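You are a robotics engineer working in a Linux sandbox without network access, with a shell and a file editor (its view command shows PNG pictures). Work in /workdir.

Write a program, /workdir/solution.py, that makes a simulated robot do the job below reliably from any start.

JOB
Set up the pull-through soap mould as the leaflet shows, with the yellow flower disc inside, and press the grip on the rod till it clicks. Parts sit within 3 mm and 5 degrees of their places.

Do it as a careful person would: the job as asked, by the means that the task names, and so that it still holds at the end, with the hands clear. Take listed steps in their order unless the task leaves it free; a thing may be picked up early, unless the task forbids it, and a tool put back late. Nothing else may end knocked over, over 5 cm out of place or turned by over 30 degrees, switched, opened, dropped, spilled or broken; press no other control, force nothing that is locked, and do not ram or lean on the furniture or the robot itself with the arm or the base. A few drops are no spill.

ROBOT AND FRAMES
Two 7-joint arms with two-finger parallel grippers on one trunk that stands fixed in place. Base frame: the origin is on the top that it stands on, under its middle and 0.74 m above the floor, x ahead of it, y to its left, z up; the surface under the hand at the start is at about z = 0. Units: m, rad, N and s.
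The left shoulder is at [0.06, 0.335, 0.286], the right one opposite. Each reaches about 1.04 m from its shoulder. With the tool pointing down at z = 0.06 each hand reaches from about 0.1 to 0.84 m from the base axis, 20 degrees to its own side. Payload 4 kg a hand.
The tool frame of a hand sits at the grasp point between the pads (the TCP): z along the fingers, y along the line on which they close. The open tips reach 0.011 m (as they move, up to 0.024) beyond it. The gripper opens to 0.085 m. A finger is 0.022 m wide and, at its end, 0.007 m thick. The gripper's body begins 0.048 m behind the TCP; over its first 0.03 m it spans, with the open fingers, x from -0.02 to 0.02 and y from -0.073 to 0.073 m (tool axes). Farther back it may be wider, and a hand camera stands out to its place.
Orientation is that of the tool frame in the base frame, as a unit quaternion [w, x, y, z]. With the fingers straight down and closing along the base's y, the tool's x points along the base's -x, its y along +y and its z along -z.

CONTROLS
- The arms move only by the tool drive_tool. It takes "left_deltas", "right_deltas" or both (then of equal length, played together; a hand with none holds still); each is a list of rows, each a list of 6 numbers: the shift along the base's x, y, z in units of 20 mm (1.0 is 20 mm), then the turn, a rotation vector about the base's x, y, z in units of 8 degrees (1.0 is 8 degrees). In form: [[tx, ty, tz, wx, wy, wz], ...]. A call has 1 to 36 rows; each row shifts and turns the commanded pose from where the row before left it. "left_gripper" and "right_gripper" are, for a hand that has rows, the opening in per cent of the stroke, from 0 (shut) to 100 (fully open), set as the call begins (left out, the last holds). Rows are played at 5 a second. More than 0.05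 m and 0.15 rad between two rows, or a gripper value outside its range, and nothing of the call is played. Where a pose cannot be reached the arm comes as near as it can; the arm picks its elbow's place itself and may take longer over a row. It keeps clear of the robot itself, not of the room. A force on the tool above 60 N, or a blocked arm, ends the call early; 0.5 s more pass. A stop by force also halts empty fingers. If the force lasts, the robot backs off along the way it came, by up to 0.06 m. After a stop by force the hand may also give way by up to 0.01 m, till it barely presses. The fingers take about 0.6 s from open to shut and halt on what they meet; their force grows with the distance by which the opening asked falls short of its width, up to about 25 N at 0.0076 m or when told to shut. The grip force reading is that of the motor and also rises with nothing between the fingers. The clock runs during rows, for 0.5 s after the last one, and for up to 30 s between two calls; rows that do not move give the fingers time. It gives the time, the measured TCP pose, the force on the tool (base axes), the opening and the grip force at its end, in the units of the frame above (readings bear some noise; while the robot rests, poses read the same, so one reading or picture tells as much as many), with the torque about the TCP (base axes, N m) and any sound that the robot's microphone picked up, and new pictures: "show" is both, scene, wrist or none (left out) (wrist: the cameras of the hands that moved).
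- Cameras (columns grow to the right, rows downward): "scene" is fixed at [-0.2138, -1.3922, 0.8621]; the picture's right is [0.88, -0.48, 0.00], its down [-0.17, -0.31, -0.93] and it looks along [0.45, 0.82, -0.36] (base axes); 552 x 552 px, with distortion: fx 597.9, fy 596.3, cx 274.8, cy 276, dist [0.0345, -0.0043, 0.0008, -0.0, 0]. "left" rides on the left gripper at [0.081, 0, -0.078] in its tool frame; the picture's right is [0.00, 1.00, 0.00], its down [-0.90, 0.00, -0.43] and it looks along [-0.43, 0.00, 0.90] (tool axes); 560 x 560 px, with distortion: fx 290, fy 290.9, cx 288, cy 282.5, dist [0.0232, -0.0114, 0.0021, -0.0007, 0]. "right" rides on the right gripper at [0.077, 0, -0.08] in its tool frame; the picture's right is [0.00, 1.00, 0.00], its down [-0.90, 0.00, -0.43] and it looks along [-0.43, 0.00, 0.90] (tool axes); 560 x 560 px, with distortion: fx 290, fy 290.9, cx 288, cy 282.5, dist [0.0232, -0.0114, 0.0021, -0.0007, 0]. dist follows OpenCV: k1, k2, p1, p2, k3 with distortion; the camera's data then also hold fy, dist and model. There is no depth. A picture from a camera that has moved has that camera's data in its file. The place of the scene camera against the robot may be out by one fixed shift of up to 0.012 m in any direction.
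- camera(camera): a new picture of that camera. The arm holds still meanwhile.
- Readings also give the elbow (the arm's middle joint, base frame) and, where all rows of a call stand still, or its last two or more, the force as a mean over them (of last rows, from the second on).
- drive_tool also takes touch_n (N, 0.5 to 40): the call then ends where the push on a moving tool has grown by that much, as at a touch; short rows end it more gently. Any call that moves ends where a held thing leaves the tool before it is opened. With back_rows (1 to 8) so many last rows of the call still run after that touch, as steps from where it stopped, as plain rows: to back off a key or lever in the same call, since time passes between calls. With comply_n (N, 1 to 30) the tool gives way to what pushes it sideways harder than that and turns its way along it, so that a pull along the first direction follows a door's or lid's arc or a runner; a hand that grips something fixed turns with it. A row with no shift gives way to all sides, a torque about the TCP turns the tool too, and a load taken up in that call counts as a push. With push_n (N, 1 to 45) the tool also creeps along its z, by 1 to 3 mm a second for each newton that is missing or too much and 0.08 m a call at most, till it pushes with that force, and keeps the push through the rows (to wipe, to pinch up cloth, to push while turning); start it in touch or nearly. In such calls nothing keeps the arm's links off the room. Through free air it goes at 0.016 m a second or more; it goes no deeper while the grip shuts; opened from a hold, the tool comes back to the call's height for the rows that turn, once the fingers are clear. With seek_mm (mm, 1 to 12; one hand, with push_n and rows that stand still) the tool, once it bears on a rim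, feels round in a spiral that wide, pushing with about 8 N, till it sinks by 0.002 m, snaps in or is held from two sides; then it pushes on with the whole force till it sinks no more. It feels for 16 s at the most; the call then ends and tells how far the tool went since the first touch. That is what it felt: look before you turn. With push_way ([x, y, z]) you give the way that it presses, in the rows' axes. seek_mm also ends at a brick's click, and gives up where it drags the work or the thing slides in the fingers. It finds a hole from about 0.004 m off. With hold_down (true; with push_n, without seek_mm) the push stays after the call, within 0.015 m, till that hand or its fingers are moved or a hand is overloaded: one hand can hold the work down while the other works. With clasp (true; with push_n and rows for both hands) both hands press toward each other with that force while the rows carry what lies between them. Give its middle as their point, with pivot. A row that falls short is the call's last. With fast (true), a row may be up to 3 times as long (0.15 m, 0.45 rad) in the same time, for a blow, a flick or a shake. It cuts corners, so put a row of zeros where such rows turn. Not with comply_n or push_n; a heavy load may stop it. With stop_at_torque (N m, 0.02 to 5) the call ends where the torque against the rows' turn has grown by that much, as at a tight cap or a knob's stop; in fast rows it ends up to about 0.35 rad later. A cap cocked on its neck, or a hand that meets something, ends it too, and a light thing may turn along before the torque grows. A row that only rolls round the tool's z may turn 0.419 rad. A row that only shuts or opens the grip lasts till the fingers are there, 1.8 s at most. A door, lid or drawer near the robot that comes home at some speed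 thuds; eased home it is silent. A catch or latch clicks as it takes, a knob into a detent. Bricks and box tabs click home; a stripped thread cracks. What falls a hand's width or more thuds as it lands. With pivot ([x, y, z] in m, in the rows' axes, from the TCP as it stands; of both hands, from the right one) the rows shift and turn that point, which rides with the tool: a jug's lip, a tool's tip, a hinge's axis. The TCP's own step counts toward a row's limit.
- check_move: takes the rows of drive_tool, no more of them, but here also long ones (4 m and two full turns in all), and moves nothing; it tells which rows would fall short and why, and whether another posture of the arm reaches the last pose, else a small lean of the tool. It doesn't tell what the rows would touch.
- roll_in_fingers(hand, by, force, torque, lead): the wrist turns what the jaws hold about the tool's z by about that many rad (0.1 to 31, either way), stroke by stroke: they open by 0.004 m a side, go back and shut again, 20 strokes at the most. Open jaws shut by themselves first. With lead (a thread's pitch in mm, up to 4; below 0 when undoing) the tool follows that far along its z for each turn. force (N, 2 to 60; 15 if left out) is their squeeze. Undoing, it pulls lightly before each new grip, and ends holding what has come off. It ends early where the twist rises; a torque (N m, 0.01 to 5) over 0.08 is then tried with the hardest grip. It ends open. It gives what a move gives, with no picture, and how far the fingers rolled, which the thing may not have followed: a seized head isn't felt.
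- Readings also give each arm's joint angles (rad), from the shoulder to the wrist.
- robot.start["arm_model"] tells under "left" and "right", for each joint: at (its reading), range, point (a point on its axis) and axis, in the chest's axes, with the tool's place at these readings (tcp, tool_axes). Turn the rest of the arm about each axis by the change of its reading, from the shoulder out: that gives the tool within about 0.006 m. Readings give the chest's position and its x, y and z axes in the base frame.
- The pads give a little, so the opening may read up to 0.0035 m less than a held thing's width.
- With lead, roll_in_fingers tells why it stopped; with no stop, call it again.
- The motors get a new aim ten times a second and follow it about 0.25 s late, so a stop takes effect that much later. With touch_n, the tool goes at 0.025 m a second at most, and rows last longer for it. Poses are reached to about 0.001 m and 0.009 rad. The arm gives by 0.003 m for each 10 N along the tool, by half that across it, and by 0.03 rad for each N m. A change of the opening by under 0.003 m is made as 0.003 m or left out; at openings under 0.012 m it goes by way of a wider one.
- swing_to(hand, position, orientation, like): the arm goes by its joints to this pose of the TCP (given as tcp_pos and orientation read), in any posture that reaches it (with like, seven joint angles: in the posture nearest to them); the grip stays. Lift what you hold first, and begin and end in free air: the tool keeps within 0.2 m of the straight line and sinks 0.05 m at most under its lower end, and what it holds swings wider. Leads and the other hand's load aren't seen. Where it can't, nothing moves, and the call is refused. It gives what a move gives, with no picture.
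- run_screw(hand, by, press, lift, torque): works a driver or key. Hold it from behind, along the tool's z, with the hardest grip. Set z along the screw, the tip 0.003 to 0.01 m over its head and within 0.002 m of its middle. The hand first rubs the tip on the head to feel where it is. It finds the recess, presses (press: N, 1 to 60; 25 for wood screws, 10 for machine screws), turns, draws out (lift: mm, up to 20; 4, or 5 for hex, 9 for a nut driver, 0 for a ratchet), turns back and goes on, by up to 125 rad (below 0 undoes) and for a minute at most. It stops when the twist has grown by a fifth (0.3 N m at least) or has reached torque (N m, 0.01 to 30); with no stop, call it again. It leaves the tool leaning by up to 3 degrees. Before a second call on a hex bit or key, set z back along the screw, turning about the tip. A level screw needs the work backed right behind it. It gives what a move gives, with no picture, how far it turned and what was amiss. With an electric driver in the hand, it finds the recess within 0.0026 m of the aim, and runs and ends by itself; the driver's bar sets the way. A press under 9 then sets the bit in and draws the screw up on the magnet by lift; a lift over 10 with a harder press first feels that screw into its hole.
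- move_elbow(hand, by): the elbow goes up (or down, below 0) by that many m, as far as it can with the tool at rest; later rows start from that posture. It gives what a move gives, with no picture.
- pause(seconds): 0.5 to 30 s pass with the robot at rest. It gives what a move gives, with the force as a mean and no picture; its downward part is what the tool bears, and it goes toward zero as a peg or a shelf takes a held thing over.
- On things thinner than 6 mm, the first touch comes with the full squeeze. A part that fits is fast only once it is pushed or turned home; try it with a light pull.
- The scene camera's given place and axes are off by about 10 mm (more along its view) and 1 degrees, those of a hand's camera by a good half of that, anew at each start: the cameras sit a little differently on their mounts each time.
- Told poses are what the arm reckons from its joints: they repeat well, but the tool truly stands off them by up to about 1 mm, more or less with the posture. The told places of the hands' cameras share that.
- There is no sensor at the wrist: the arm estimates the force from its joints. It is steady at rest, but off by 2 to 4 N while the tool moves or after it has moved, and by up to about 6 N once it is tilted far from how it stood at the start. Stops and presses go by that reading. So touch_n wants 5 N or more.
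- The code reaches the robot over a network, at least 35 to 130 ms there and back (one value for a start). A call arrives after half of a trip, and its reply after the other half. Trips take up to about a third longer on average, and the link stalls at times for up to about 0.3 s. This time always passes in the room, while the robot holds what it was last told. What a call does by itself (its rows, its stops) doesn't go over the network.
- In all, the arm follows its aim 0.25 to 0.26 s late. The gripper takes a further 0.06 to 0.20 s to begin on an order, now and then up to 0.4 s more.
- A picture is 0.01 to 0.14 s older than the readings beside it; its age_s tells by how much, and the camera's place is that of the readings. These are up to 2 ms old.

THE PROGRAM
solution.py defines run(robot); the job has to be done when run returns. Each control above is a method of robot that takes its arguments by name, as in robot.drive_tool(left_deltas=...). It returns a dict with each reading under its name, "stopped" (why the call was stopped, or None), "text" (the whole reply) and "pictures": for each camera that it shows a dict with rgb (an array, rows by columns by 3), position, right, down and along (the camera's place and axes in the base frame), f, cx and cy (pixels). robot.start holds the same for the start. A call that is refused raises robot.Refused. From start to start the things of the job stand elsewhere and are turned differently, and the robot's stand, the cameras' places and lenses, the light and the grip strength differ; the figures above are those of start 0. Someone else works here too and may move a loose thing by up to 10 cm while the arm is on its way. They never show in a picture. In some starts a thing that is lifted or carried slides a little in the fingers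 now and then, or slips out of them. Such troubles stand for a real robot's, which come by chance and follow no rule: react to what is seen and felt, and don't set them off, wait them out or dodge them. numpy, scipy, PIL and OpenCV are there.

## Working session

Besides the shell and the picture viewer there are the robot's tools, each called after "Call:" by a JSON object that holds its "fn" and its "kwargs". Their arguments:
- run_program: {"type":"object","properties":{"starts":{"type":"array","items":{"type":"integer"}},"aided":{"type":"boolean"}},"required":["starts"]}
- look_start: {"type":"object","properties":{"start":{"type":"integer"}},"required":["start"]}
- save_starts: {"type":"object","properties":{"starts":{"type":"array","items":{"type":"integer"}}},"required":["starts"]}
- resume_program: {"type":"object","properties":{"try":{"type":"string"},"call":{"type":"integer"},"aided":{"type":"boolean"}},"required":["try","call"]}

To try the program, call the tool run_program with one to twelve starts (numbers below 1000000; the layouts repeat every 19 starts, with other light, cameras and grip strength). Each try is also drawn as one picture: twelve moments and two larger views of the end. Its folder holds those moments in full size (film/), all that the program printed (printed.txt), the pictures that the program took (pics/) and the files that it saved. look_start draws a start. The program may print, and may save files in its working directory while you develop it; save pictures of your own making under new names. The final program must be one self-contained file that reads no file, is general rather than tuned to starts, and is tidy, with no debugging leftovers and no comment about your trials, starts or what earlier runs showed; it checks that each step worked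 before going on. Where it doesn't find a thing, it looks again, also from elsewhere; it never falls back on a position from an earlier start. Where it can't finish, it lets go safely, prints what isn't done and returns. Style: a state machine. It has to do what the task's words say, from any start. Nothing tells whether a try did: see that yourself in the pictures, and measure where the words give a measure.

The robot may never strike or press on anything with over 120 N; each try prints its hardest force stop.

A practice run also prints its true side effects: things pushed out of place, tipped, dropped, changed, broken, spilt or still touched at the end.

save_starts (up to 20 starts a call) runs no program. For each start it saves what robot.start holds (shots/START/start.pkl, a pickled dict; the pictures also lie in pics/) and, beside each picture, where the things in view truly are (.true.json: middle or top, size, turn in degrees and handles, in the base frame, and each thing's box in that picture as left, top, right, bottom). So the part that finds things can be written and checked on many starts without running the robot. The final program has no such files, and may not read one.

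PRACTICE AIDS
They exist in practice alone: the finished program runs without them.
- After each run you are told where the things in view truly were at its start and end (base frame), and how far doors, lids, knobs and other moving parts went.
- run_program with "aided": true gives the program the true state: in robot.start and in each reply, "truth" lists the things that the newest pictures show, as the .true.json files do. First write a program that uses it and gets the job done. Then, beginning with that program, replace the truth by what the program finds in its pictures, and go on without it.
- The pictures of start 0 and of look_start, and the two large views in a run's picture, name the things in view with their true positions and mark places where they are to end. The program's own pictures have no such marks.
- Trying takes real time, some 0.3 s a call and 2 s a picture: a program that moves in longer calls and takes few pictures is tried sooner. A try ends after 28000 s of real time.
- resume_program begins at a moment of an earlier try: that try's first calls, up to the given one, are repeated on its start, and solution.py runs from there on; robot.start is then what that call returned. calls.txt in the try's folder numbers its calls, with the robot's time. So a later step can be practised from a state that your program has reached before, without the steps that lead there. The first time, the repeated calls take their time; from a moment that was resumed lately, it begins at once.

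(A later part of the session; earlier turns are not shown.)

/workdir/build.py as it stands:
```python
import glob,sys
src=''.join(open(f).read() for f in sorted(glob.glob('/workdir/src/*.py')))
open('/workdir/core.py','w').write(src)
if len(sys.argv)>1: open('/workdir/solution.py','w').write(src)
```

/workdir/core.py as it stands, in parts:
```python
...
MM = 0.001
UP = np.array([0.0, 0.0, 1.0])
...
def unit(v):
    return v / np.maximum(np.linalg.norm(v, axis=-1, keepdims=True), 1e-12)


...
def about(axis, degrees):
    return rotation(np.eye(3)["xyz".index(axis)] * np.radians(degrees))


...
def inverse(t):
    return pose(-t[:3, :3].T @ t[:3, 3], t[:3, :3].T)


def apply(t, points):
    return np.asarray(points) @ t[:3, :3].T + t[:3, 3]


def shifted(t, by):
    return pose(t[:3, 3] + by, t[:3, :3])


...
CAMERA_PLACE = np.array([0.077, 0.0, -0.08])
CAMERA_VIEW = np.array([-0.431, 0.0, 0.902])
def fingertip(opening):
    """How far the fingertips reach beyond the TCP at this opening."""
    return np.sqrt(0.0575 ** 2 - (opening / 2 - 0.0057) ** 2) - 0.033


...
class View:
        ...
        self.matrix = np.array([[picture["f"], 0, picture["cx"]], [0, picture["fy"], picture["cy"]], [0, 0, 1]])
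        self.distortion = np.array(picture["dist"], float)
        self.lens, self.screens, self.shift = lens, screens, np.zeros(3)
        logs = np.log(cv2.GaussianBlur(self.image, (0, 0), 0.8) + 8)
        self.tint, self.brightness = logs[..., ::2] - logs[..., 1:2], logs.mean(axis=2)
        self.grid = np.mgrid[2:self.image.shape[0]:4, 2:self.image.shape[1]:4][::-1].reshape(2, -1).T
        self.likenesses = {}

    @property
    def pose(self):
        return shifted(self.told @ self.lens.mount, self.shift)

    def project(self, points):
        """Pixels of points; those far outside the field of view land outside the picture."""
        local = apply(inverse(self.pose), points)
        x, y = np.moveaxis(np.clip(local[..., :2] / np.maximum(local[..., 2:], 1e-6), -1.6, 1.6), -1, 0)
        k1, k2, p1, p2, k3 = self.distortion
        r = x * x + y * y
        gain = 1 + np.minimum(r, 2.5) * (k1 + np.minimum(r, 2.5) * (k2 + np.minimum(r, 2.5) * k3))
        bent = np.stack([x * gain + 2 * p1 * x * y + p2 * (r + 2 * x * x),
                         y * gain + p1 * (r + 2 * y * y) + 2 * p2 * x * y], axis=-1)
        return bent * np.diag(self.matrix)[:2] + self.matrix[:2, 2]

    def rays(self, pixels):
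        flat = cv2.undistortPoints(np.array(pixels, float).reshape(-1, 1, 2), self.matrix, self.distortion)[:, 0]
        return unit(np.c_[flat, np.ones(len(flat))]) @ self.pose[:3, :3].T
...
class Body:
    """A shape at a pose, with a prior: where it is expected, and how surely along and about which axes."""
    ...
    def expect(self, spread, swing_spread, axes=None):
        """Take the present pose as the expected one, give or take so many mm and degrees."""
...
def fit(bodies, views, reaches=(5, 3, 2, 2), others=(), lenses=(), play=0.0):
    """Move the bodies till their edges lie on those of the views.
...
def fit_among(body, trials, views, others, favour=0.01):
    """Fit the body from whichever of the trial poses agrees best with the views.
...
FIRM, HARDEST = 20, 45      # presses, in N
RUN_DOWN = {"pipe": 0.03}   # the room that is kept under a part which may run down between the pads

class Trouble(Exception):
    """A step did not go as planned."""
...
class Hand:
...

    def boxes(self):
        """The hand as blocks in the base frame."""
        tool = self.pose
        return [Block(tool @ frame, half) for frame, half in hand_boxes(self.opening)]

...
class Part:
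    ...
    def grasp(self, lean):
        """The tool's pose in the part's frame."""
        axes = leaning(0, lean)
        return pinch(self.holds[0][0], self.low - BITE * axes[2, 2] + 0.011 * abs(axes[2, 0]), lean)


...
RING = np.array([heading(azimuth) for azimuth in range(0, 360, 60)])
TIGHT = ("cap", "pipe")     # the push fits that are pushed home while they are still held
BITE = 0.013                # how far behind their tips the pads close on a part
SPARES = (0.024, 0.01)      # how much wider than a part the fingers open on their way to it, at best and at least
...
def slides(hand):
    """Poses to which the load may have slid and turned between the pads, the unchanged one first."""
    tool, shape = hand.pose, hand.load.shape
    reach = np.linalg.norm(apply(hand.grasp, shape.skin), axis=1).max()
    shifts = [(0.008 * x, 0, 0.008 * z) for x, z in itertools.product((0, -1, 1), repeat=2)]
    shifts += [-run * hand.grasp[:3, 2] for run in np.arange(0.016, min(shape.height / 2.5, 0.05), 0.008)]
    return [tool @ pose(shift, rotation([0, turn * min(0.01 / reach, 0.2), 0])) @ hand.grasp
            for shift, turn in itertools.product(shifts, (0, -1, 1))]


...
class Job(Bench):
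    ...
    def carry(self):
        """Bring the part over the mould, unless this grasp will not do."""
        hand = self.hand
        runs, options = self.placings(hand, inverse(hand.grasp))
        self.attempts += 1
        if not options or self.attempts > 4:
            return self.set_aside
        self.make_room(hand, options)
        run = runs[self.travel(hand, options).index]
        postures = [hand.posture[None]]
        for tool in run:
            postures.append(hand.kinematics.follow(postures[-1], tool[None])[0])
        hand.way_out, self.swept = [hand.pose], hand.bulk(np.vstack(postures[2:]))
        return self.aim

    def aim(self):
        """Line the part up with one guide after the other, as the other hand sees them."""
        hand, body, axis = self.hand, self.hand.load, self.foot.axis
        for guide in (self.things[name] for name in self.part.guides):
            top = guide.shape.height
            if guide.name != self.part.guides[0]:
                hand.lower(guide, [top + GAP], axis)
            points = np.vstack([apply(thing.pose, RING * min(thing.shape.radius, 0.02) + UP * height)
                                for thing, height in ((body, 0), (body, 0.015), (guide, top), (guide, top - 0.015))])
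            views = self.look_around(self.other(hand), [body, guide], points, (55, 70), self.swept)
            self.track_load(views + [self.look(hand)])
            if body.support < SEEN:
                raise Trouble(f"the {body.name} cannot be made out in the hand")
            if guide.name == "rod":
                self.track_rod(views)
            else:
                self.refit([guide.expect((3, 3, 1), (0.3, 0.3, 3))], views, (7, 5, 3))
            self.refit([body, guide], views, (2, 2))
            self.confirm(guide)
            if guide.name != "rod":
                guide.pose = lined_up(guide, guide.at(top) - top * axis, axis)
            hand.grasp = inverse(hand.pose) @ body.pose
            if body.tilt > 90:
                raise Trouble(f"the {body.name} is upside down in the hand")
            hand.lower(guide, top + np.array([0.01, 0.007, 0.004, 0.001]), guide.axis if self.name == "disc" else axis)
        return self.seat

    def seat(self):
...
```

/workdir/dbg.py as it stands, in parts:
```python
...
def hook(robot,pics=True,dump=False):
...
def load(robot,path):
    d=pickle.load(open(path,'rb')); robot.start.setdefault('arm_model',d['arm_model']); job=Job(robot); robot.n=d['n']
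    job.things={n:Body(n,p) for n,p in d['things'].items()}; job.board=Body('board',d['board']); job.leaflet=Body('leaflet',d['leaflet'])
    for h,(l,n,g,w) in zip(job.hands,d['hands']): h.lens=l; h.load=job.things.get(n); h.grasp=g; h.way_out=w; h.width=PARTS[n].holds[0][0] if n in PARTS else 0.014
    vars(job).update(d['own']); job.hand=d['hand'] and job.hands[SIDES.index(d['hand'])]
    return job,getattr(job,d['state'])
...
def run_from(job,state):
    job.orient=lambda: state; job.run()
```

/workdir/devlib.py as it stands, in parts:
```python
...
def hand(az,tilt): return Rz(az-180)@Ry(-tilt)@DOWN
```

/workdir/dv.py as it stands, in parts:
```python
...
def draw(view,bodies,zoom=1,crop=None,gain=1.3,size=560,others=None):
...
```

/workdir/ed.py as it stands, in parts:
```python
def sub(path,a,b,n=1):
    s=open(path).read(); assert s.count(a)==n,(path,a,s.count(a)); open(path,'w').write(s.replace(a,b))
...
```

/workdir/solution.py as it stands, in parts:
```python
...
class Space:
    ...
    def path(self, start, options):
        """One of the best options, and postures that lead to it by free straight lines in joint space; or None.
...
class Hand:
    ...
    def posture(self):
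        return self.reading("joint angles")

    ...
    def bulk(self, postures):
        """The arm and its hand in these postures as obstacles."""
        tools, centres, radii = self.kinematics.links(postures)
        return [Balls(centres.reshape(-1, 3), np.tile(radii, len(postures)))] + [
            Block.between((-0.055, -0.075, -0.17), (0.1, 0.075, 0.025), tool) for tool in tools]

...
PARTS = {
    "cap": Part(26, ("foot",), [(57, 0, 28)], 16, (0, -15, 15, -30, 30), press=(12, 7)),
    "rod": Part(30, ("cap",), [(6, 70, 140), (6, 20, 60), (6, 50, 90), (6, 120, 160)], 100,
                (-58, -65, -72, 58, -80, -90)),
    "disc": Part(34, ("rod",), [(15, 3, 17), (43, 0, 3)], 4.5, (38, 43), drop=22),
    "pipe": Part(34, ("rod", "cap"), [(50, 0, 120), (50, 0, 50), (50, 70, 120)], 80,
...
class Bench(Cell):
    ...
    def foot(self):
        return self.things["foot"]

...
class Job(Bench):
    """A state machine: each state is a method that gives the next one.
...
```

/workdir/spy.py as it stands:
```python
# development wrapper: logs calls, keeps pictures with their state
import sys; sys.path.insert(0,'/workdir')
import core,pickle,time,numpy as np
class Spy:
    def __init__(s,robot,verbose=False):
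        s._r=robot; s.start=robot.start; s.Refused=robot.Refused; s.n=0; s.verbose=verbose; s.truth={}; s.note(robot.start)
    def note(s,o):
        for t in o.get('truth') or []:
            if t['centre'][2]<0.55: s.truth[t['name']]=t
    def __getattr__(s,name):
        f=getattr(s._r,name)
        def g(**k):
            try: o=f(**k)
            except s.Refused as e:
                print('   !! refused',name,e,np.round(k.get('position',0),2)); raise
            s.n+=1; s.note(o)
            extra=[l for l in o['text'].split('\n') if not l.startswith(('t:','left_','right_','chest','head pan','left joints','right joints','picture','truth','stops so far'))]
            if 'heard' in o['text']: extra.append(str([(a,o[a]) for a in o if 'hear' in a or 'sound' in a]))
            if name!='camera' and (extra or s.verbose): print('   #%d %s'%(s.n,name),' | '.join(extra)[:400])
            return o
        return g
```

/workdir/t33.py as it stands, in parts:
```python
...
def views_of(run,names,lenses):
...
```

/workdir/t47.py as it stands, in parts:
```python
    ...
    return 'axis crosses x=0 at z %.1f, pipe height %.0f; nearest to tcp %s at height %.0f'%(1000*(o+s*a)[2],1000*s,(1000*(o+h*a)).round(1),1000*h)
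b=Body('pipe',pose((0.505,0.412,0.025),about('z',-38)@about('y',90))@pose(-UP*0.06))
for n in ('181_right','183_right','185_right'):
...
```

```bash
cd /workdir && ls runs/059_start174 runs/059_start174/pics | head -80; cat src/e_plan.py | sed -n 1,110p; grep -n "def fingertip" -A14 src/a_base.py; grep -n "def leaning" -A8 src/a_base.py
```

```text
runs/059_start174:
calls.txt
film
film.png
pics
printed.txt
solution.py

runs/059_start174/pics:
000_left.json
000_left.png
000_right.json
000_right.png
000_scene.json
000_scene.png
006_left.json
006_left.png
009_left.json
009_left.png
012_left.json
012_left.png
014_left.json
014_left.png
018_right.json
018_right.png
021_right.json
021_right.png
024_right.json
024_right.png
026_right.json
026_right.png
030_left.json
030_left.png
033_left.json
033_left.png
037_left.json
037_left.png
046_right.json
046_right.png
048_right.json
048_right.png
050_right.json
050_right.png
059_left.json
059_left.png
061_left.json
061_left.png
062_right.json
062_right.png
092_right.json
092_right.png
095_right.json
095_right.png
098_right.json
098_right.png
101_right.json
101_right.png
103_right.json
103_right.png
114_left.json
114_left.png
116_left.json
116_left.png
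117_right.json
117_right.png
131_right.json
131_right.png
134_right.json
134_right.png
139_right.json
139_right.png
141_right.json
141_right.png
143_right.json
143_right.png
151_left.json
151_left.png
156_left.json
156_left.png
157_right.json


# ----------------------------------------------------------------------------
# Obstacles and paths
# ----------------------------------------------------------------------------

class Block:
    """A box as an obstacle; extra is clearance that it asks for beyond the usual."""

    def __init__(self, frame, half, extra=0.0):
        self.frame, self.inward, self.half, self.extra = frame, inverse(frame), np.array(half), extra

    @classmethod
    def between(cls, low, high, frame=np.eye(4), extra=0.0):
        low, high = np.array(low), np.array(high)
        return cls(frame @ pose((low + high) / 2), (high - low) / 2, extra)

    def distance(self, points):
        over = np.abs(apply(self.inward, points)) - self.half
        return np.linalg.norm(np.maximum(over, 0), axis=-1) + np.minimum(over.max(axis=-1), 0) - self.extra


class Drum:
    """A cylinder along the z of its frame as an obstacle."""

    def __init__(self, frame, radius, low, high, extra=0.0):
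        self.inward = inverse(frame @ pose(UP * (low + high) / 2))
        self.radius, self.half, self.extra = radius, (high - low) / 2, extra

    def distance(self, points):
        local = apply(self.inward, points)
        out, over = np.hypot(local[..., 0], local[..., 1]) - self.radius, np.abs(local[..., 2]) - self.half
        return np.hypot(np.maximum(out, 0), np.maximum(over, 0)) + np.minimum(np.maximum(out, over), 0) - self.extra


class Balls:
    """An arm's links as an obstacle."""

    def __init__(self, centres, radii):
        self.centres, self.radii = centres, radii

    def distance(self, points):
        square = (points ** 2).sum(axis=-1)[..., None] - 2 * points @ self.centres.T + (self.centres ** 2).sum(axis=-1)
        return (np.sqrt(np.maximum(square, 0)) - self.radii).min(axis=-1)


def solids(body, extra=0.0):
    """A body as obstacles."""
    shape = body.shape
    drums = [Drum(body.pose, r * MM, low * MM, high * MM, extra)
             for r, low, high in DRUMS.get(body.name, [(shape.radius / MM, 0, shape.height / MM)])]
    return drums if shape.plate is None else drums + [Block.between(*shape.plate, body.pose, extra)]


def hand_points(opening, pitch):
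    """Points on the hand's surface in the tool frame."""
    return np.vstack([box_points(frame, half, pitch * (1 if half.min() < 0.012 else 1.6))
                      for frame, half in hand_boxes(opening)])


def clearances(obstacles, tools, points):
    """For each tool pose and each obstacle, the least distance of the tool's points from it, up to 5 cm."""
    placed = points @ tools[:, :3, :3].transpose(0, 2, 1) + tools[:, None, :3, 3]
    middle = (points.min(axis=0) + points.max(axis=0)) / 2
    bound = np.linalg.norm(points - middle, axis=1).max()
    middles = tools[:, :3, :3] @ middle + tools[:, :3, 3]
    least = np.full((len(tools), len(obstacles)), 0.05)
    for k, obstacle in enumerate(obstacles):
        near = obstacle.distance(middles) < bound + 0.05
        if near.any():
            least[near, k] = obstacle.distance(placed[near]).min(axis=1, initial=0.05)
    return least


def clearance(obstacles, tools, points):
    return clearances(obstacles, tools, points).min(axis=1, initial=0.05)


class Space:
    """Tells how much room one arm has, with its hand and load, among given obstacles."""

    def __init__(self, kinematics, obstacles, points):
        self.kinematics, self.obstacles, self.points = kinematics, obstacles, points
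        self.pedestal = pedestal(kinematics)

    def link_rooms(self, q):
        """For each posture, the links' distances from each obstacle, the pedestal and the hand; and the tool poses."""
        tools, centres, radii = self.kinematics.links(q)
        hand = np.concatenate([tools[:, None, :3, 3] + tools[:, None, :3, :3] @ p
                               for p in ([0, 0, -0.02], [0.06, 0, -0.1], [0, 0, -0.1])], axis=1)
        rooms = [(obstacle.distance(centres) - radii).min(axis=1) for obstacle in self.obstacles] + [
            (self.pedestal.distance(centres[:, 12:]) - radii[12:]).min(axis=1),
            np.linalg.norm(hand[:, :, None] - centres[:, None, :7], axis=3).min(axis=(1, 2)) - 0.11]
        return np.transpose(rooms), tools

    def rooms(self, q):
        """For each posture, the links' and the hand's distances from each obstacle."""
        rooms, tools = self.link_rooms(q)
        return np.hstack([rooms, clearances(self.obstacles + [self.pedestal], tools, self.points)])

    def hand_room(self, tools):
        return clearance(self.obstacles + [self.pedestal], tools, self.points)

    def options(self, runs, penalty=0.0):
        """The ways in which the arm can follow one of the runs of tool poses, best first."""
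        kinematics = self.kinematics
        hand_room = np.full(len(runs), np.inf)
        for step in reversed(range(runs.shape[1])):
            free = hand_room > MM
            hand_room[free] = np.minimum(hand_room[free], self.hand_room(runs[free, step]))
101:def fingertip(opening):
102-    """How far the fingertips reach beyond the TCP at this opening."""
103-    return np.sqrt(0.0575 ** 2 - (opening / 2 - 0.0057) ** 2) - 0.033
104-
105-
106-def hand_boxes(opening):
107-    """The hand as boxes (pose in the tool frame, half sizes); the two pads come first."""
108-    def box(centre, half):
109-        return pose(centre), np.array(half)
110-
111-    def bar(a, b, width, thickness):
112-        a, b = np.array(a), np.array(b)
113-        return pose((a + b) / 2, swing(UP, unit(b - a))), np.array([width, thickness, norm(b - a) / 2])
114-
115-    w, tip = opening / 2, fingertip(opening)
87:def leaning(azimuth, lean):
88-    """Tool axes with the camera toward azimuth and the hand leaning that way."""
89-    return about("z", azimuth) @ about("y", lean) @ np.diag([1.0, -1.0, -1.0])
90-
91-
92-# ----------------------------------------------------------------------------
93-# The robot's shape and kinematics
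94-# ----------------------------------------------------------------------------
95-
```

Call:
{"fn": "save_starts", "kwargs": {"starts": [174]}}

```text
shots/174: start.pkl, pics/000_scene.true.json, pics/000_right.true.json, pics/000_left.true.json
```

```bash
cd /workdir && python3 -c "
import json
for c in ('left','right','scene'):
    d=json.load(open('shots/174/pics/000_%s.true.json'%c))
    for t in (d if isinstance(d,list) else d.get('things',d)):
        if 'pipe' in json.dumps(t): print(c,json.dumps(t)[:400])
"; ls runs/059_start174/pics | grep png | sed -n 38,62p | tr '\n' ' '
```

```text
left {"name": "mould pipe", "centre": [0.505, 0.412, 0.025], "size": [0.05, 0.05, 0.12], "yaw": -38.0, "tilt": 90, "foot_top_z": [-0.009, 0.058], "box": [406, 275, 482, 342]}
right {"name": "mould pipe", "centre": [0.505, 0.412, 0.025], "size": [0.05, 0.05, 0.12], "yaw": -38.0, "tilt": 90, "foot_top_z": [-0.009, 0.058], "box": [559, 254, 580, 296]}
scene {"name": "mould pipe", "centre": [0.505, 0.412, 0.025], "size": [0.05, 0.05, 0.12], "yaw": -38.0, "tilt": 90, "foot_top_z": [-0.009, 0.058], "box": [199, 230, 222, 252]}
177_right.png 181_right.png 183_right.png 185_right.png 196_left.png 200_left.png 201_right.png 211_left.png 214_left.png 215_right.png 235_right.png 239_right.png 246_right.png 250_right.png 278_right.png 281_right.png 288_right.png 290_right.png 296_right.png 299_right.png 305_right.png 308_right.png 314_right.png 318_right.png 325_right.png 
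```

```bash
cd /workdir && export OMP_NUM_THREADS=1 OPENBLAS_NUM_THREADS=1 && sed -i "s/about('z',-38)/about('z',52)/" t47.py && python3 t47.py && python3 -c "
import cv2,numpy as np
run='059_start174'
ims=[cv2.imread('/workdir/runs/%s/pics/%s.png'%(run,n)) for n in ('185_right','201_right','215_right','196_left','200_left','214_left')]
ims=[cv2.resize(i,(480,480)) for i in ims]
cv2.imwrite('/tmp/v.png',np.vstack([np.hstack(ims[:3]),np.hstack(ims[3:])]))"
```

```text
foot [0.2686 0.0638 0.0095] tip 0.021164194815394423 ['foot', 'cap', 'spout', 'disc', 'star', 'wheel', 'collar', 'grip', 'rod']
181_right 0.8274766999763987 [0.505  0.4111 0.0252] [0.4799 0.3815 0.1028] axis crosses x=0 at z 110.1, pipe height 99; nearest to tcp [-55.1   1.   54.7] at height 21
183_right 0.7770782741114312 [0.5049 0.4109 0.025 ] [0.4801 0.3789 0.0648] axis crosses x=0 at z 56.7, pipe height 60; nearest to tcp [-28.4  -0.3  27.6] at height 19
185_right 0.6945382661745609 [0.5049 0.4108 0.0251] [0.479  0.3793 0.0379] axis crosses x=0 at z 17.8, pipe height 32; nearest to tcp [-8.9  0.7  8.9] at height 19
['196_left', '200_left', '201_right'] [0.263  0.0885 0.2796] 0.16637823049902364 0.2995067714259656 tcp [0.27   0.0569 0.3816] z [-0.1735  0.687  -0.7053] axis crosses x=0 at z 45.9, pipe height 70; nearest to tcp [-22.9  -0.9  23.2] at height 102
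['211_left', '214_left', '215_right'] [0.2713 0.0671 0.0734] 4.093659759255511 0.4853271584905193 tcp [0.2754 0.0403 0.1776] z [-0.159   0.6468 -0.7455] axis crosses x=0 at z 47.6, pipe height 69; nearest to tcp [-23.8  -1.   24.5] at height 102
```

View /tmp/v.png

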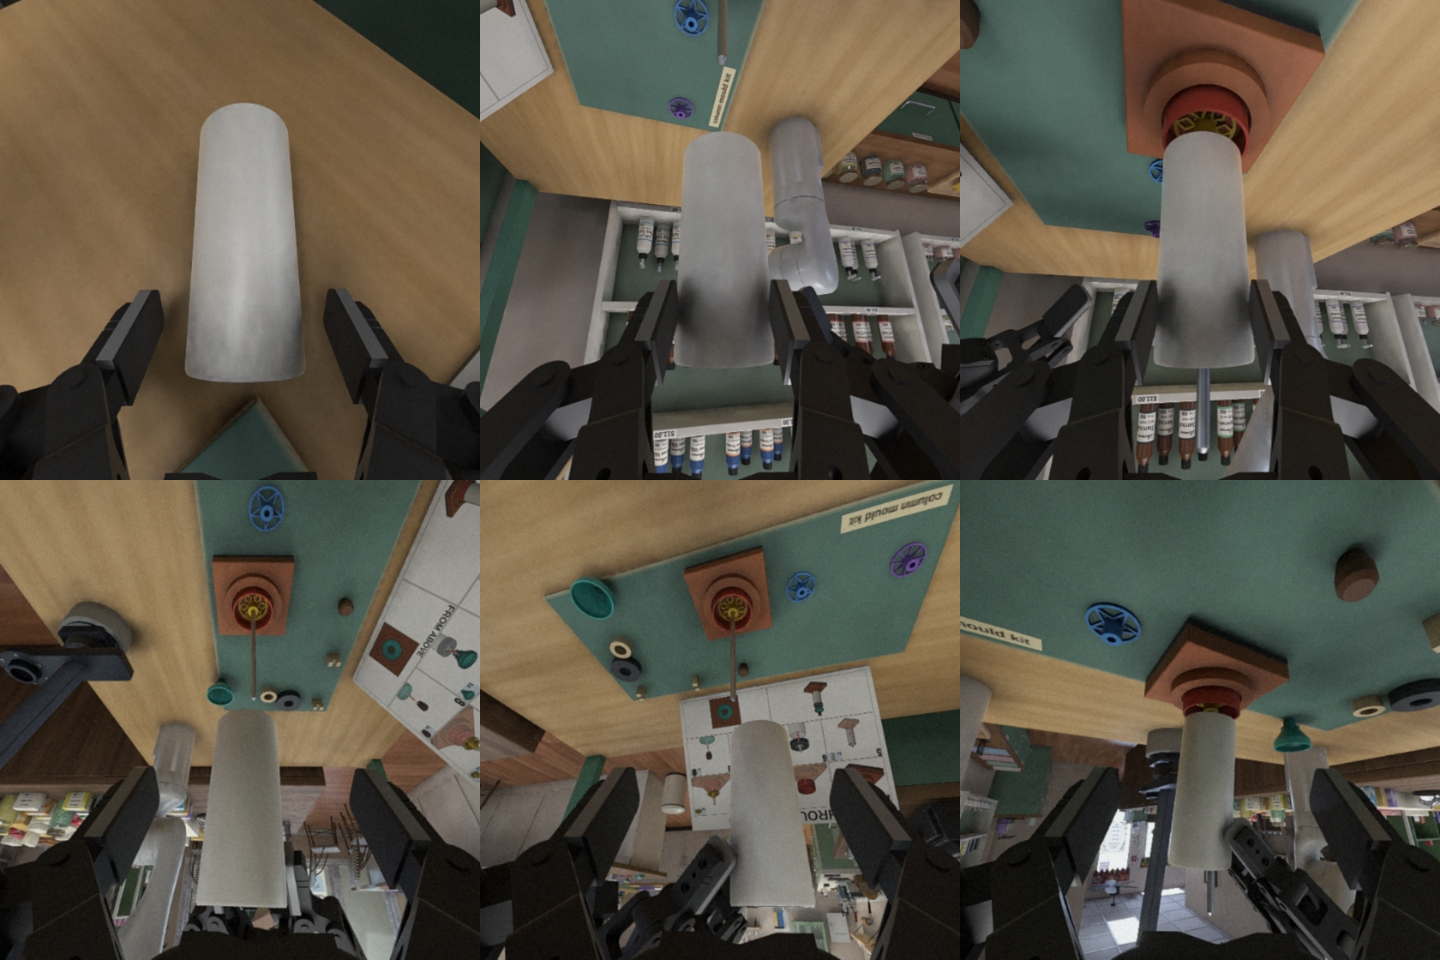

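```bash
cd /workdir && export OMP_NUM_THREADS=1 OPENBLAS_NUM_THREADS=1 && cat ed.py && python3 - <<'E'
from ed import *
sub(H,'''    """Poses to which the load may have slid and turned between the pads, the unchanged one first."""
    tool, shape = hand.pose, hand.load.shape
''','''    """Poses to which the load may have slid and turned between the pads, the unchanged one first.

    A long part may also have run down along its axis, and the pipe, if it was lifted lying, toward the fingertips.
    """
    tool, shape, axis = hand.pose, hand.load.shape, hand.grasp[:3, 2]
''')
sub(H,'''    shifts += [-run * hand.grasp[:3, 2] for run in np.arange(0.016, min(shape.height / 2.5, 0.05), 0.008)]
''','''    shifts += [-run * axis for run in np.arange(0.016, min(shape.height / 2.5, 0.05), 0.008)]
    shifts += [run * unit(UP - axis[2] * axis) for run in (0.016, 0.024) if hand.load.name == "pipe"]
''')
sub(F,'''    def boxes(self):
        """The hand as blocks in the base frame."""
''','''    @property
    def insecure(self):
        """Whether the load is a push fit, and has slid so far that its axis no longer runs between the pads."""
        line = apply(self.grasp, np.linspace(0, self.load.shape.height, 100)[:, None] * UP)
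        between = (np.abs(line[:, 0]) < 0.011) & (line[:, 2] < fingertip(self.width))
        return self.load.name in TIGHT and not between.any()

    def boxes(self):
        """The hand as blocks in the base frame."""
''')
sub(H,'''TIGHT = ("cap", "pipe")     # the push fits that are pushed home while they are still held
''','')
sub(F,'''RUN_DOWN = {"pipe": 0.03}''','''TIGHT = ("cap", "pipe")     # the push fits that are pushed home while they are still held
RUN_DOWN = {"pipe": 0.03}''')
sub(H,'''        if not options or self.attempts > 4:
''','''        if not options or self.attempts > 4 or hand.insecure:
''')
sub(H,'''                raise Trouble(f"the {body.name} is upside down in the hand")
''','''                raise Trouble(f"the {body.name} is upside down in the hand")
            if hand.insecure:
                raise Trouble(f"the {body.name} hangs by the fingertips")
''')
E
python3 build.py && cat > t48.py <<'E'
from t33 import *
run='059_start174'
lenses,poses=pickle.load(open('/tmp/c174.pkl','rb'))[:2]; foot=Body('foot',poses['foot'])
def tool(n):
    p=json.load(open('/workdir/runs/%s/pics/%s.json'%(run,n))); ax=np.stack([p[k] for k in('right','down','along')],axis=1)
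    return pose(p['position'],ax)@inverse(pose(CAMERA_PLACE+[-0.002,0,-0.001],np.stack([[0,1,0],np.cross(CAMERA_VIEW,[0,1,0]),CAMERA_VIEW],axis=1)))
b=Body('pipe',pose((0.505,0.412,0.025),about('z',52)@about('y',90))@pose(-UP*0.06))
v=views_of(run,['185_right'],lenses); fit([b.expect((5,5,0.3),(0.3,0.3,3))],v,(9,5,3,2,2),play=MM)
t=shifted(tool('185_right'),-UP*0.004)
g=inverse(t)@b.pose
if inverse(g)[2,3]<0.06: g=inverse(t)@b.reversed
print('grasp',g[:3,3],g[:3,2]); pickle.dump(g,open('/workdir/g174.pkl','wb'))
class Hd(Hand):
    def __init__(s): pass
    pose=None
h=Hd(); h.pose=tool('201_right'); h.grasp=g; h.width=0.05; h.load=b; b.pose=h.pose@g; print('insecure',h.insecure,b.place,b.tilt)
views=views_of(run,['196_left','200_left','201_right'],lenses)
b.expect((5,2,5),(1,10,2),h.pose[:3,:3]); fit_among(b,slides(h),views,[]); h.grasp=inverse(h.pose)@b.pose
print(b.place,b.tilt,b.support,b.seen,'insecure',h.insecure,'grasp',h.grasp[:3,3],h.grasp[:3,2])
cv2.imwrite('/tmp/v.png',np.hstack([cv2.resize(draw(v,[b],1.0,b.middle),(500,500)) for v in views]))
E
python3 t48.py; cp /tmp/c174.pkl cal_059_start174.pkl
```

```text
def sub(path,a,b,n=1):
    s=open(path).read(); assert s.count(a)==n,(path,a,s.count(a)); open(path,'w').write(s.replace(a,b))
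def between(path,a,b,new):
    s=open(path).read(); i=s.index(a); j=s.index(b,i+1) if b else len(s); open(path,'w').write(s[:i]+new+s[j:])
A,B,C,D,E,F,G,H=('/workdir/src/'+n+'.py' for n in('a_base','b_shapes','c_fit','d_find','e_plan','f_hand','g_cell','h_job'))
grasp [0.0649 0.0006 0.0776] [-0.7057  0.0012 -0.708 ]
insecure False [0.2674 0.0657 0.2809] 0.3181057060326897
[0.2628 0.0892 0.2798] 0.8409938677848358 0.3838175053708146 845 insecure True grasp [ 0.0488 -0.0008  0.0953] [-0.7128  0.0102 -0.6999]
```

View /tmp/v.png

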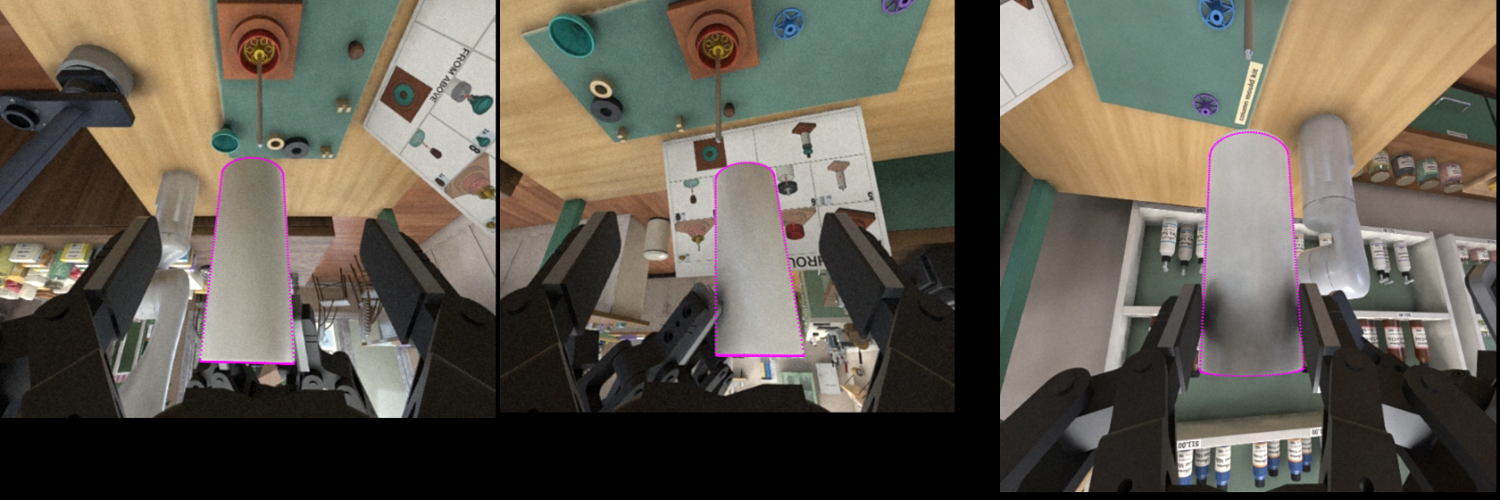

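```bash
cd /workdir && cat > dev_174.py <<'E'
import sys; sys.path.insert(0,'/workdir')
from dbg import *
@quiet
def run(robot):
    robot=Spy(robot); hook(robot,dump=False,pics=False)
    robot.start.setdefault('arm_model',pickle.load(open('/workdir/shots/174/start.pkl','rb'))['arm_model'])
    lenses,poses,board,leaflet=pickle.load(open('/workdir/cal_059_start174.pkl','rb'))
    job=Job(robot); job.lost=[]
    poses['pipe']=pose((0.37,0.347,0.009)); job.things={n:Body(n,p) for n,p in poses.items()}; job.board=Body('board',board); job.leaflet=Body('leaflet',leaflet)
    for h in job.hands: h.lens=lenses[h.side]
    job.stack=['cap','rod','disc']; job.height=3
    for n in job.stack: job.things[n].pose=job.foot.pose@pose(UP*PARTS[n].seat)
    h=job.hand=job.hands[1]; job.name='pipe'
    print('opening',h.opening,robot.start['right_gripper_force'])
    h.load=job.things['pipe']; h.width=0.05; h.grasp=pickle.load(open('/workdir/g174.pkl','rb')); h.load.pose=h.pose@h.grasp
    h.way_out=[h.pose]; job.swept=h.bulk(h.posture[None]); job.attempts=1
    run_from(job,job.aim)
E
cp dev_174.py solution.py
```

```text
(no output)
```

Call:
{"fn": "resume_program", "kwargs": {"try": "059_start174", "call": 163}}

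```text
start 174: the program ran to its end; ended at 940 s after 255 calls; force stops 0; side effects: none; picture: runs/062_start174/film.png
truly, at the start (base frame, m): column mould foot middle [0.269, 0.063, 0.028], turned -91.0 degrees; mould end cap middle [0.357, 0.163, 0.023], turned 174.0 degrees; pull rod middle [0.42, -0.117, 0.032], turned -1.0 degrees; flower pattern disc middle [0.306, -0.053, 0.018], turned 37.0 degrees; mould pipe middle [0.505, 0.412, 0.025], turned -38.0 degrees; guide collar middle [0.353, -0.179, 0.018], turned 44.0 degrees; pouring spout middle [0.203, -0.122, 0.033], turned -174.0 degrees; rod grip middle [0.414, 0.049, 0.022], turned 174.0 degrees; star pattern disc middle [0.285, 0.166, 0.018], turned -91.0 degrees; column mould kit board middle [0.329, 0.063, 0.018], turned -91.0 degrees; leaflet middle [0.58, 0.085, 0.133], turned -90.0 degrees; wheel pattern disc middle [0.288, 0.31, 0.018], turned -91.0 degrees; leaflet middle [0.556, 0.085, 0.773], turned 90.0 degrees
truly, at the end (base frame, m): column mould foot middle [0.269, 0.063, 0.028], turned -91.0 degrees; mould end cap middle [0.269, 0.064, 0.049], turned 98.0 degrees; pull rod middle [0.269, 0.064, 0.132], turned 148.0 degrees; mould pipe middle [0.269, 0.064, 0.103], turned 11.0 degrees; guide collar middle [0.268, 0.064, 0.159], turned 13.0 degrees; pouring spout middle [0.268, 0.064, 0.177], turned 180.0 degrees; rod grip middle [0.269, 0.064, 0.226], turned -97.0 degrees; wheel pattern disc middle [0.288, 0.31, 0.018], turned -91.0 degrees; star pattern disc middle [0.285, 0.166, 0.018], turned -91.0 degrees
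opening 0.0481 26.0
aim (pipe): the pipe hangs by the fingertips
The mould is set up.
```

```bash
cd /workdir && export OMP_NUM_THREADS=1 OPENBLAS_NUM_THREADS=1 && python3 build.py 1 && diff final_058.py solution.py; awk 'length>120' solution.py | wc -l; grep -n "^==" runs/062_start174/log.txt | head -20; grep -n "among" runs/062_start174/log.txt | head -8 | cut -c1-160
```

```text
1075a1076
> TIGHT = ("cap", "pipe")     # the push fits that are pushed home while they are still held
1129a1131,1137
>     @property
>     def insecure(self):
>         """Whether the load is a push fit, and has slid so far that its axis no longer runs between the pads."""
>         line = apply(self.grasp, np.linspace(0, self.load.shape.height, 100)[:, None] * UP)
>         between = (np.abs(line[:, 0]) < 0.011) & (line[:, 2] < fingertip(self.width))
>         return self.load.name in TIGHT and not between.any()
> 
1547d1554
< TIGHT = ("cap", "pipe")     # the push fits that are pushed home while they are still held
1578,1579c1585,1589
<     """Poses to which the load may have slid and turned between the pads, the unchanged one first."""
<     tool, shape = hand.pose, hand.load.shape
---
>     """Poses to which the load may have slid and turned between the pads, the unchanged one first.
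> 
>     A long part may also have run down along its axis, and the pipe, if it was lifted lying, toward the fingertips.
>     """
>     tool, shape, axis = hand.pose, hand.load.shape, hand.grasp[:3, 2]
1582c1592,1593
<     shifts += [-run * hand.grasp[:3, 2] for run in np.arange(0.016, min(shape.height / 2.5, 0.05), 0.008)]
---
>     shifts += [-run * axis for run in np.arange(0.016, min(shape.height / 2.5, 0.05), 0.008)]
>     shifts += [run * unit(UP - axis[2] * axis) for run in (0.016, 0.024) if hand.load.name == "pipe"]
2017c2028
<         if not options or self.attempts > 4:
---
>         if not options or self.attempts > 4 or hand.insecure:
2050a2062,2063
>             if hand.insecure:
>                 raise Trouble(f"the {body.name} hangs by the fingertips")
0
2:== aim pipe right #0 t378 real 0
7:== recover pipe right #8 t394 real 22
8:== carry pipe right #15 t407 real 35
9:== set_aside pipe right #15 t407 real 35
10:== recover pipe right #22 t423 real 52
11:== search pipe right #26 t427 real 55
12:== fetch pipe right #32 t447 real 70
16:== carry pipe left #47 t477 real 94
17:== aim pipe left #50 t490 real 110
24:== seat pipe left #71 t546 real 180
26:== inspect pipe left #93 t566 real 225
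31:== fetch collar left #99 t590 real 244
35:== carry collar right #110 t610 real 265
36:== aim collar right #112 t617 real 274
43:== seat collar right #136 t660 real 330
45:== inspect collar right #140 t667 real 338
50:== fetch spout right #146 t685 real 352
54:== carry spout left #160 t713 real 375
55:== aim spout left #162 t717 real 379
62:== seat spout left #187 t790 real 465
3:  among1 #8 | pipe d[-4.7 17.8 -0.6] 0.8° t0.6 s0.39/509
4:  among2 #8 | rod d[0.9 0.7 -0.4] 0.2° t0.2 s0.63/264
18:  among7 #56 | pipe d[-0.2 -2.5 -1.6] 2.1° t2.2 s0.38/523
19:  among8 #56 | rod d[0.2 0.1 -0.1] 0.1° t0.1 s0.68/248
21:  among10 #67 | pipe d[0.4 -0.2 -0.1] 0.1° t0.4 s0.41/503
28:  among14 #99 | rod d[0.2 0.7 0.3] 0.2° t0.2 s0.74/126
29:  among15 #99 | pipe d[0.3 0.7 0.5] 0.4° t0.5 s0.65/311
37:  among20 #119 | collar d[-0.5 1.3 0.0] 0.6° t0.9 s0.59/573
```

View /workdir/runs/062_start174/film.png

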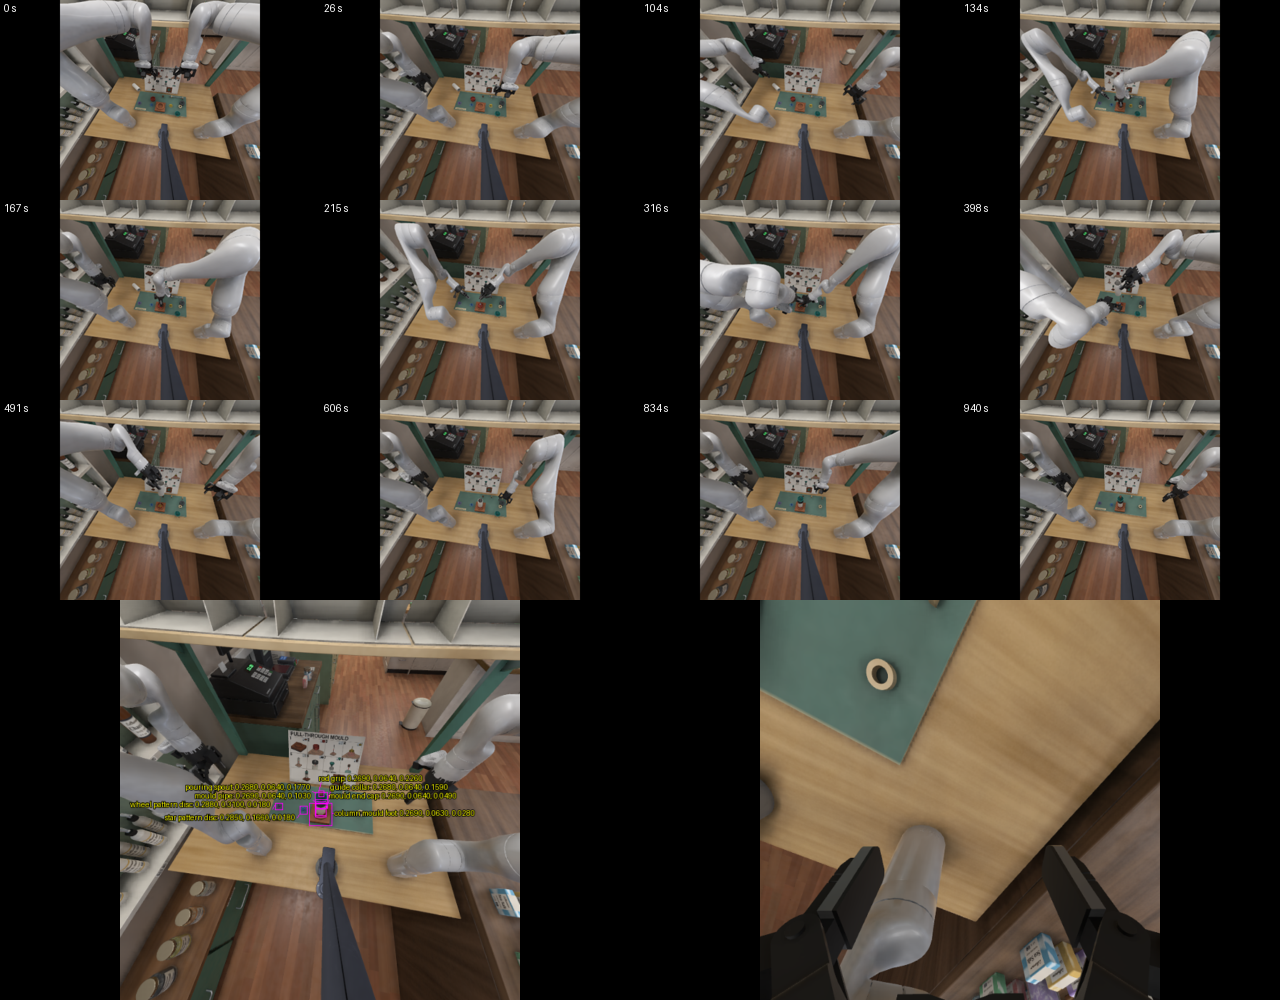

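```bash
cd /workdir && export OMP_NUM_THREADS=1 OPENBLAS_NUM_THREADS=1 && cp solution.py cand_063.py && rm -rf src_063 && cp -r src src_063 && timeout 560 python3 t42.py 2>&1 | tail -22 | cut -c1-170
```

```text
 0 cap1 L16/16 z9/9 o0 | rod2 L28/27 z18/18 o0 | disc2 L43/40 z27/26 o1 | pipe2 L35/27 z37/34 o0 | collar2 L42/22 z36/26 o0 | spout2 L48/24 z34/27 o1 | grip2 L45/28 z33/2
 1 collar1 L8/8 z9/9 o0 | cap1 L28/27 z9/9 o0 | rod2 L22/21 z18/18 o0 | disc2 L54/38 z28/26 o0 | pipe2 L60/51 z37/34 o0 | collar2 L31/21 z31/26 o0 | spout2 L31/27 z28/27 
 2 cap1 L16/15 z9/9 o0 | rod2 L34/25 z19/18 o0 | disc3 L37/22 z32/26 o0 | pipe1 L41/37 z34/34 o0 | collar2 L34/29 z28/26 o0 | spout3 L51/21 z32/27 o3 | grip2 L33/26 z29/2
 3 cap1 L13/13 z9/9 o0 | rod2 L26/25 z19/18 o0 | disc2 L38/21 z33/26 o0 | pipe3 L60/49 z36/34 o8 | collar2 L42/31 z33/26 o0 | spout2 L41/26 z33/27 o0 | grip2 L31/22 z31/2
 4 cap1 L13/13 z9/9 o0 | rod2 L30/25 z19/18 o0 | disc2 L31/25 z29/26 o0 | pipe3 L47/36 z36/34 o0 | collar2 L41/26 z34/26 o0 | spout3 L65/37 z13/11 o6 | spout2 L48/27 z30/
 5 cap1 L16/16 z9/9 o0 | rod3 L56/25 z23/18 o5 | disc3 L51/37 z31/26 o0 | pipe2 L52/31 z38/34 o0 | collar2 L41/21 z36/26 o0 | spout2 L49/31 z31/27 o4 | grip3 L27/25 z27/2
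 6 cap1 L19/19 z9/9 o0 | rod2 L26/25 z19/18 o0 | disc2 L33/28 z29/26 o0 | pipe2 L55/33 z46/34 o0 | collar3 L40/21 z32/26 o0 | spout2 L32/30 z29/27 o0 | grip2 L33/21 z31/2
 7 cap1 L12/12 z9/9 o0 | rod2 L36/25 z19/18 o0 | disc2 L32/23 z31/26 o0 | pipe2 L55/32 z42/34 o0 | collar2 L37/22 z31/26 o0 | spout1 L41/32 z31/27 o0 | grip2 L32/20 z27/2
 8 cap1 L26/26 z9/9 o0 | rod2 L36/24 z25/18 o0 | disc2 L50/29 z36/26 o0 | pipe3 L73/55 z36/34 o8 | collar2 L38/30 z29/26 o0 | spout2 L27/22 z30/27 o0 | grip2 L36/25 z33/2
 9 cap1 L23/22 z9/9 o0 | rod2 L33/28 z21/18 o0 | disc2 L30/25 z28/26 o0 | pipe2 L64/35 z46/34 o0 | collar2 L41/23 z33/26 o0 | spout2 L49/36 z35/27 o1 | grip2 L58/22 z45/2
10 cap1 L13/13 z9/9 o0 | rod2 L31/22 z21/18 o0 | disc2 L44/34 z29/26 o0 | pipe3 L45/35 z39/34 o0 | collar2 L39/22 z34/26 o1 | spout2 L36/26 z32/27 o0 | grip2 L31/26 z27/2
11 cap1 L20/19 z9/9 o0 | rod2 L31/21 z20/18 o0 | disc2 L49/37 z29/26 o1 | pipe2 L38/34 z36/34 o0 | collar3 L30/22 z28/26 o0 | spout2 L32/28 z29/27 o0 | grip2 L39/20 z33/2
12 cap1 L18/18 z9/9 o0 | rod2 L30/26 z22/18 o0 | disc2 L37/25 z32/26 o0 | pipe2 L36/29 z36/34 o0 | collar3 L30/21 z27/26 o0 | spout2 L37/28 z32/27 o0 | grip2 L31/22 z28/2
13 cap1 L13/13 z9/9 o0 | rod2 L29/26 z21/18 o0 | disc4 L57/39 z29/26 o0 | pipe2 L47/37 z39/34 o0 | collar2 L27/21 z28/26 o0 | spout2 L63/33 z39/27 o0 | grip3 L35/21 z30/2
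14 cap1 L16/16 z9/9 o0 | rod2 L22/21 z18/18 o0 | disc2 L47/26 z29/26 o0 | pipe3 L45/34 z40/34 o0 | collar2 L44/27 z33/26 o0 | spout2 L37/31 z31/27 o0 | grip3 L44/20 z27/2
15 cap1 L20/19 z9/9 o0 | rod2 L26/25 z18/18 o0 | disc2 L32/26 z29/26 o0 | pipe3 L95/48 z40/34 o10 | collar2 L39/23 z31/26 o0 | spout1 L36/31 z29/27 o0 | grip2 L40/20 z37/
16 cap1 L18/18 z9/9 o0 | rod2 L27/21 z22/18 o0 | disc2 L35/25 z32/26 o0 | pipe2 L60/34 z39/34 o0 | collar3 L57/21 z43/26 o0 | spout2 L33/30 z29/27 o0 | grip2 L46/21 z38/2
17 cap1 L17/17 z9/9 o0 | rod2 L32/25 z21/18 o0 | disc2 L38/28 z32/26 o0 | pipe3 L59/35 z41/34 o0 | collar2 L42/26 z29/26 o3 | spout3 L45/39 z30/27 o3 | grip2 L39/24 z33/2
18 cap1 L18/18 z9/9 o0 | rod2 L36/27 z22/18 o0 | disc2 L38/21 z31/26 o4 | pipe1 L41/37 z35/34 o0 | collar2 L41/34 z31/26 o0 | spout2 L39/31 z32/27 o0 | grip3 L24/21 z27/2
```

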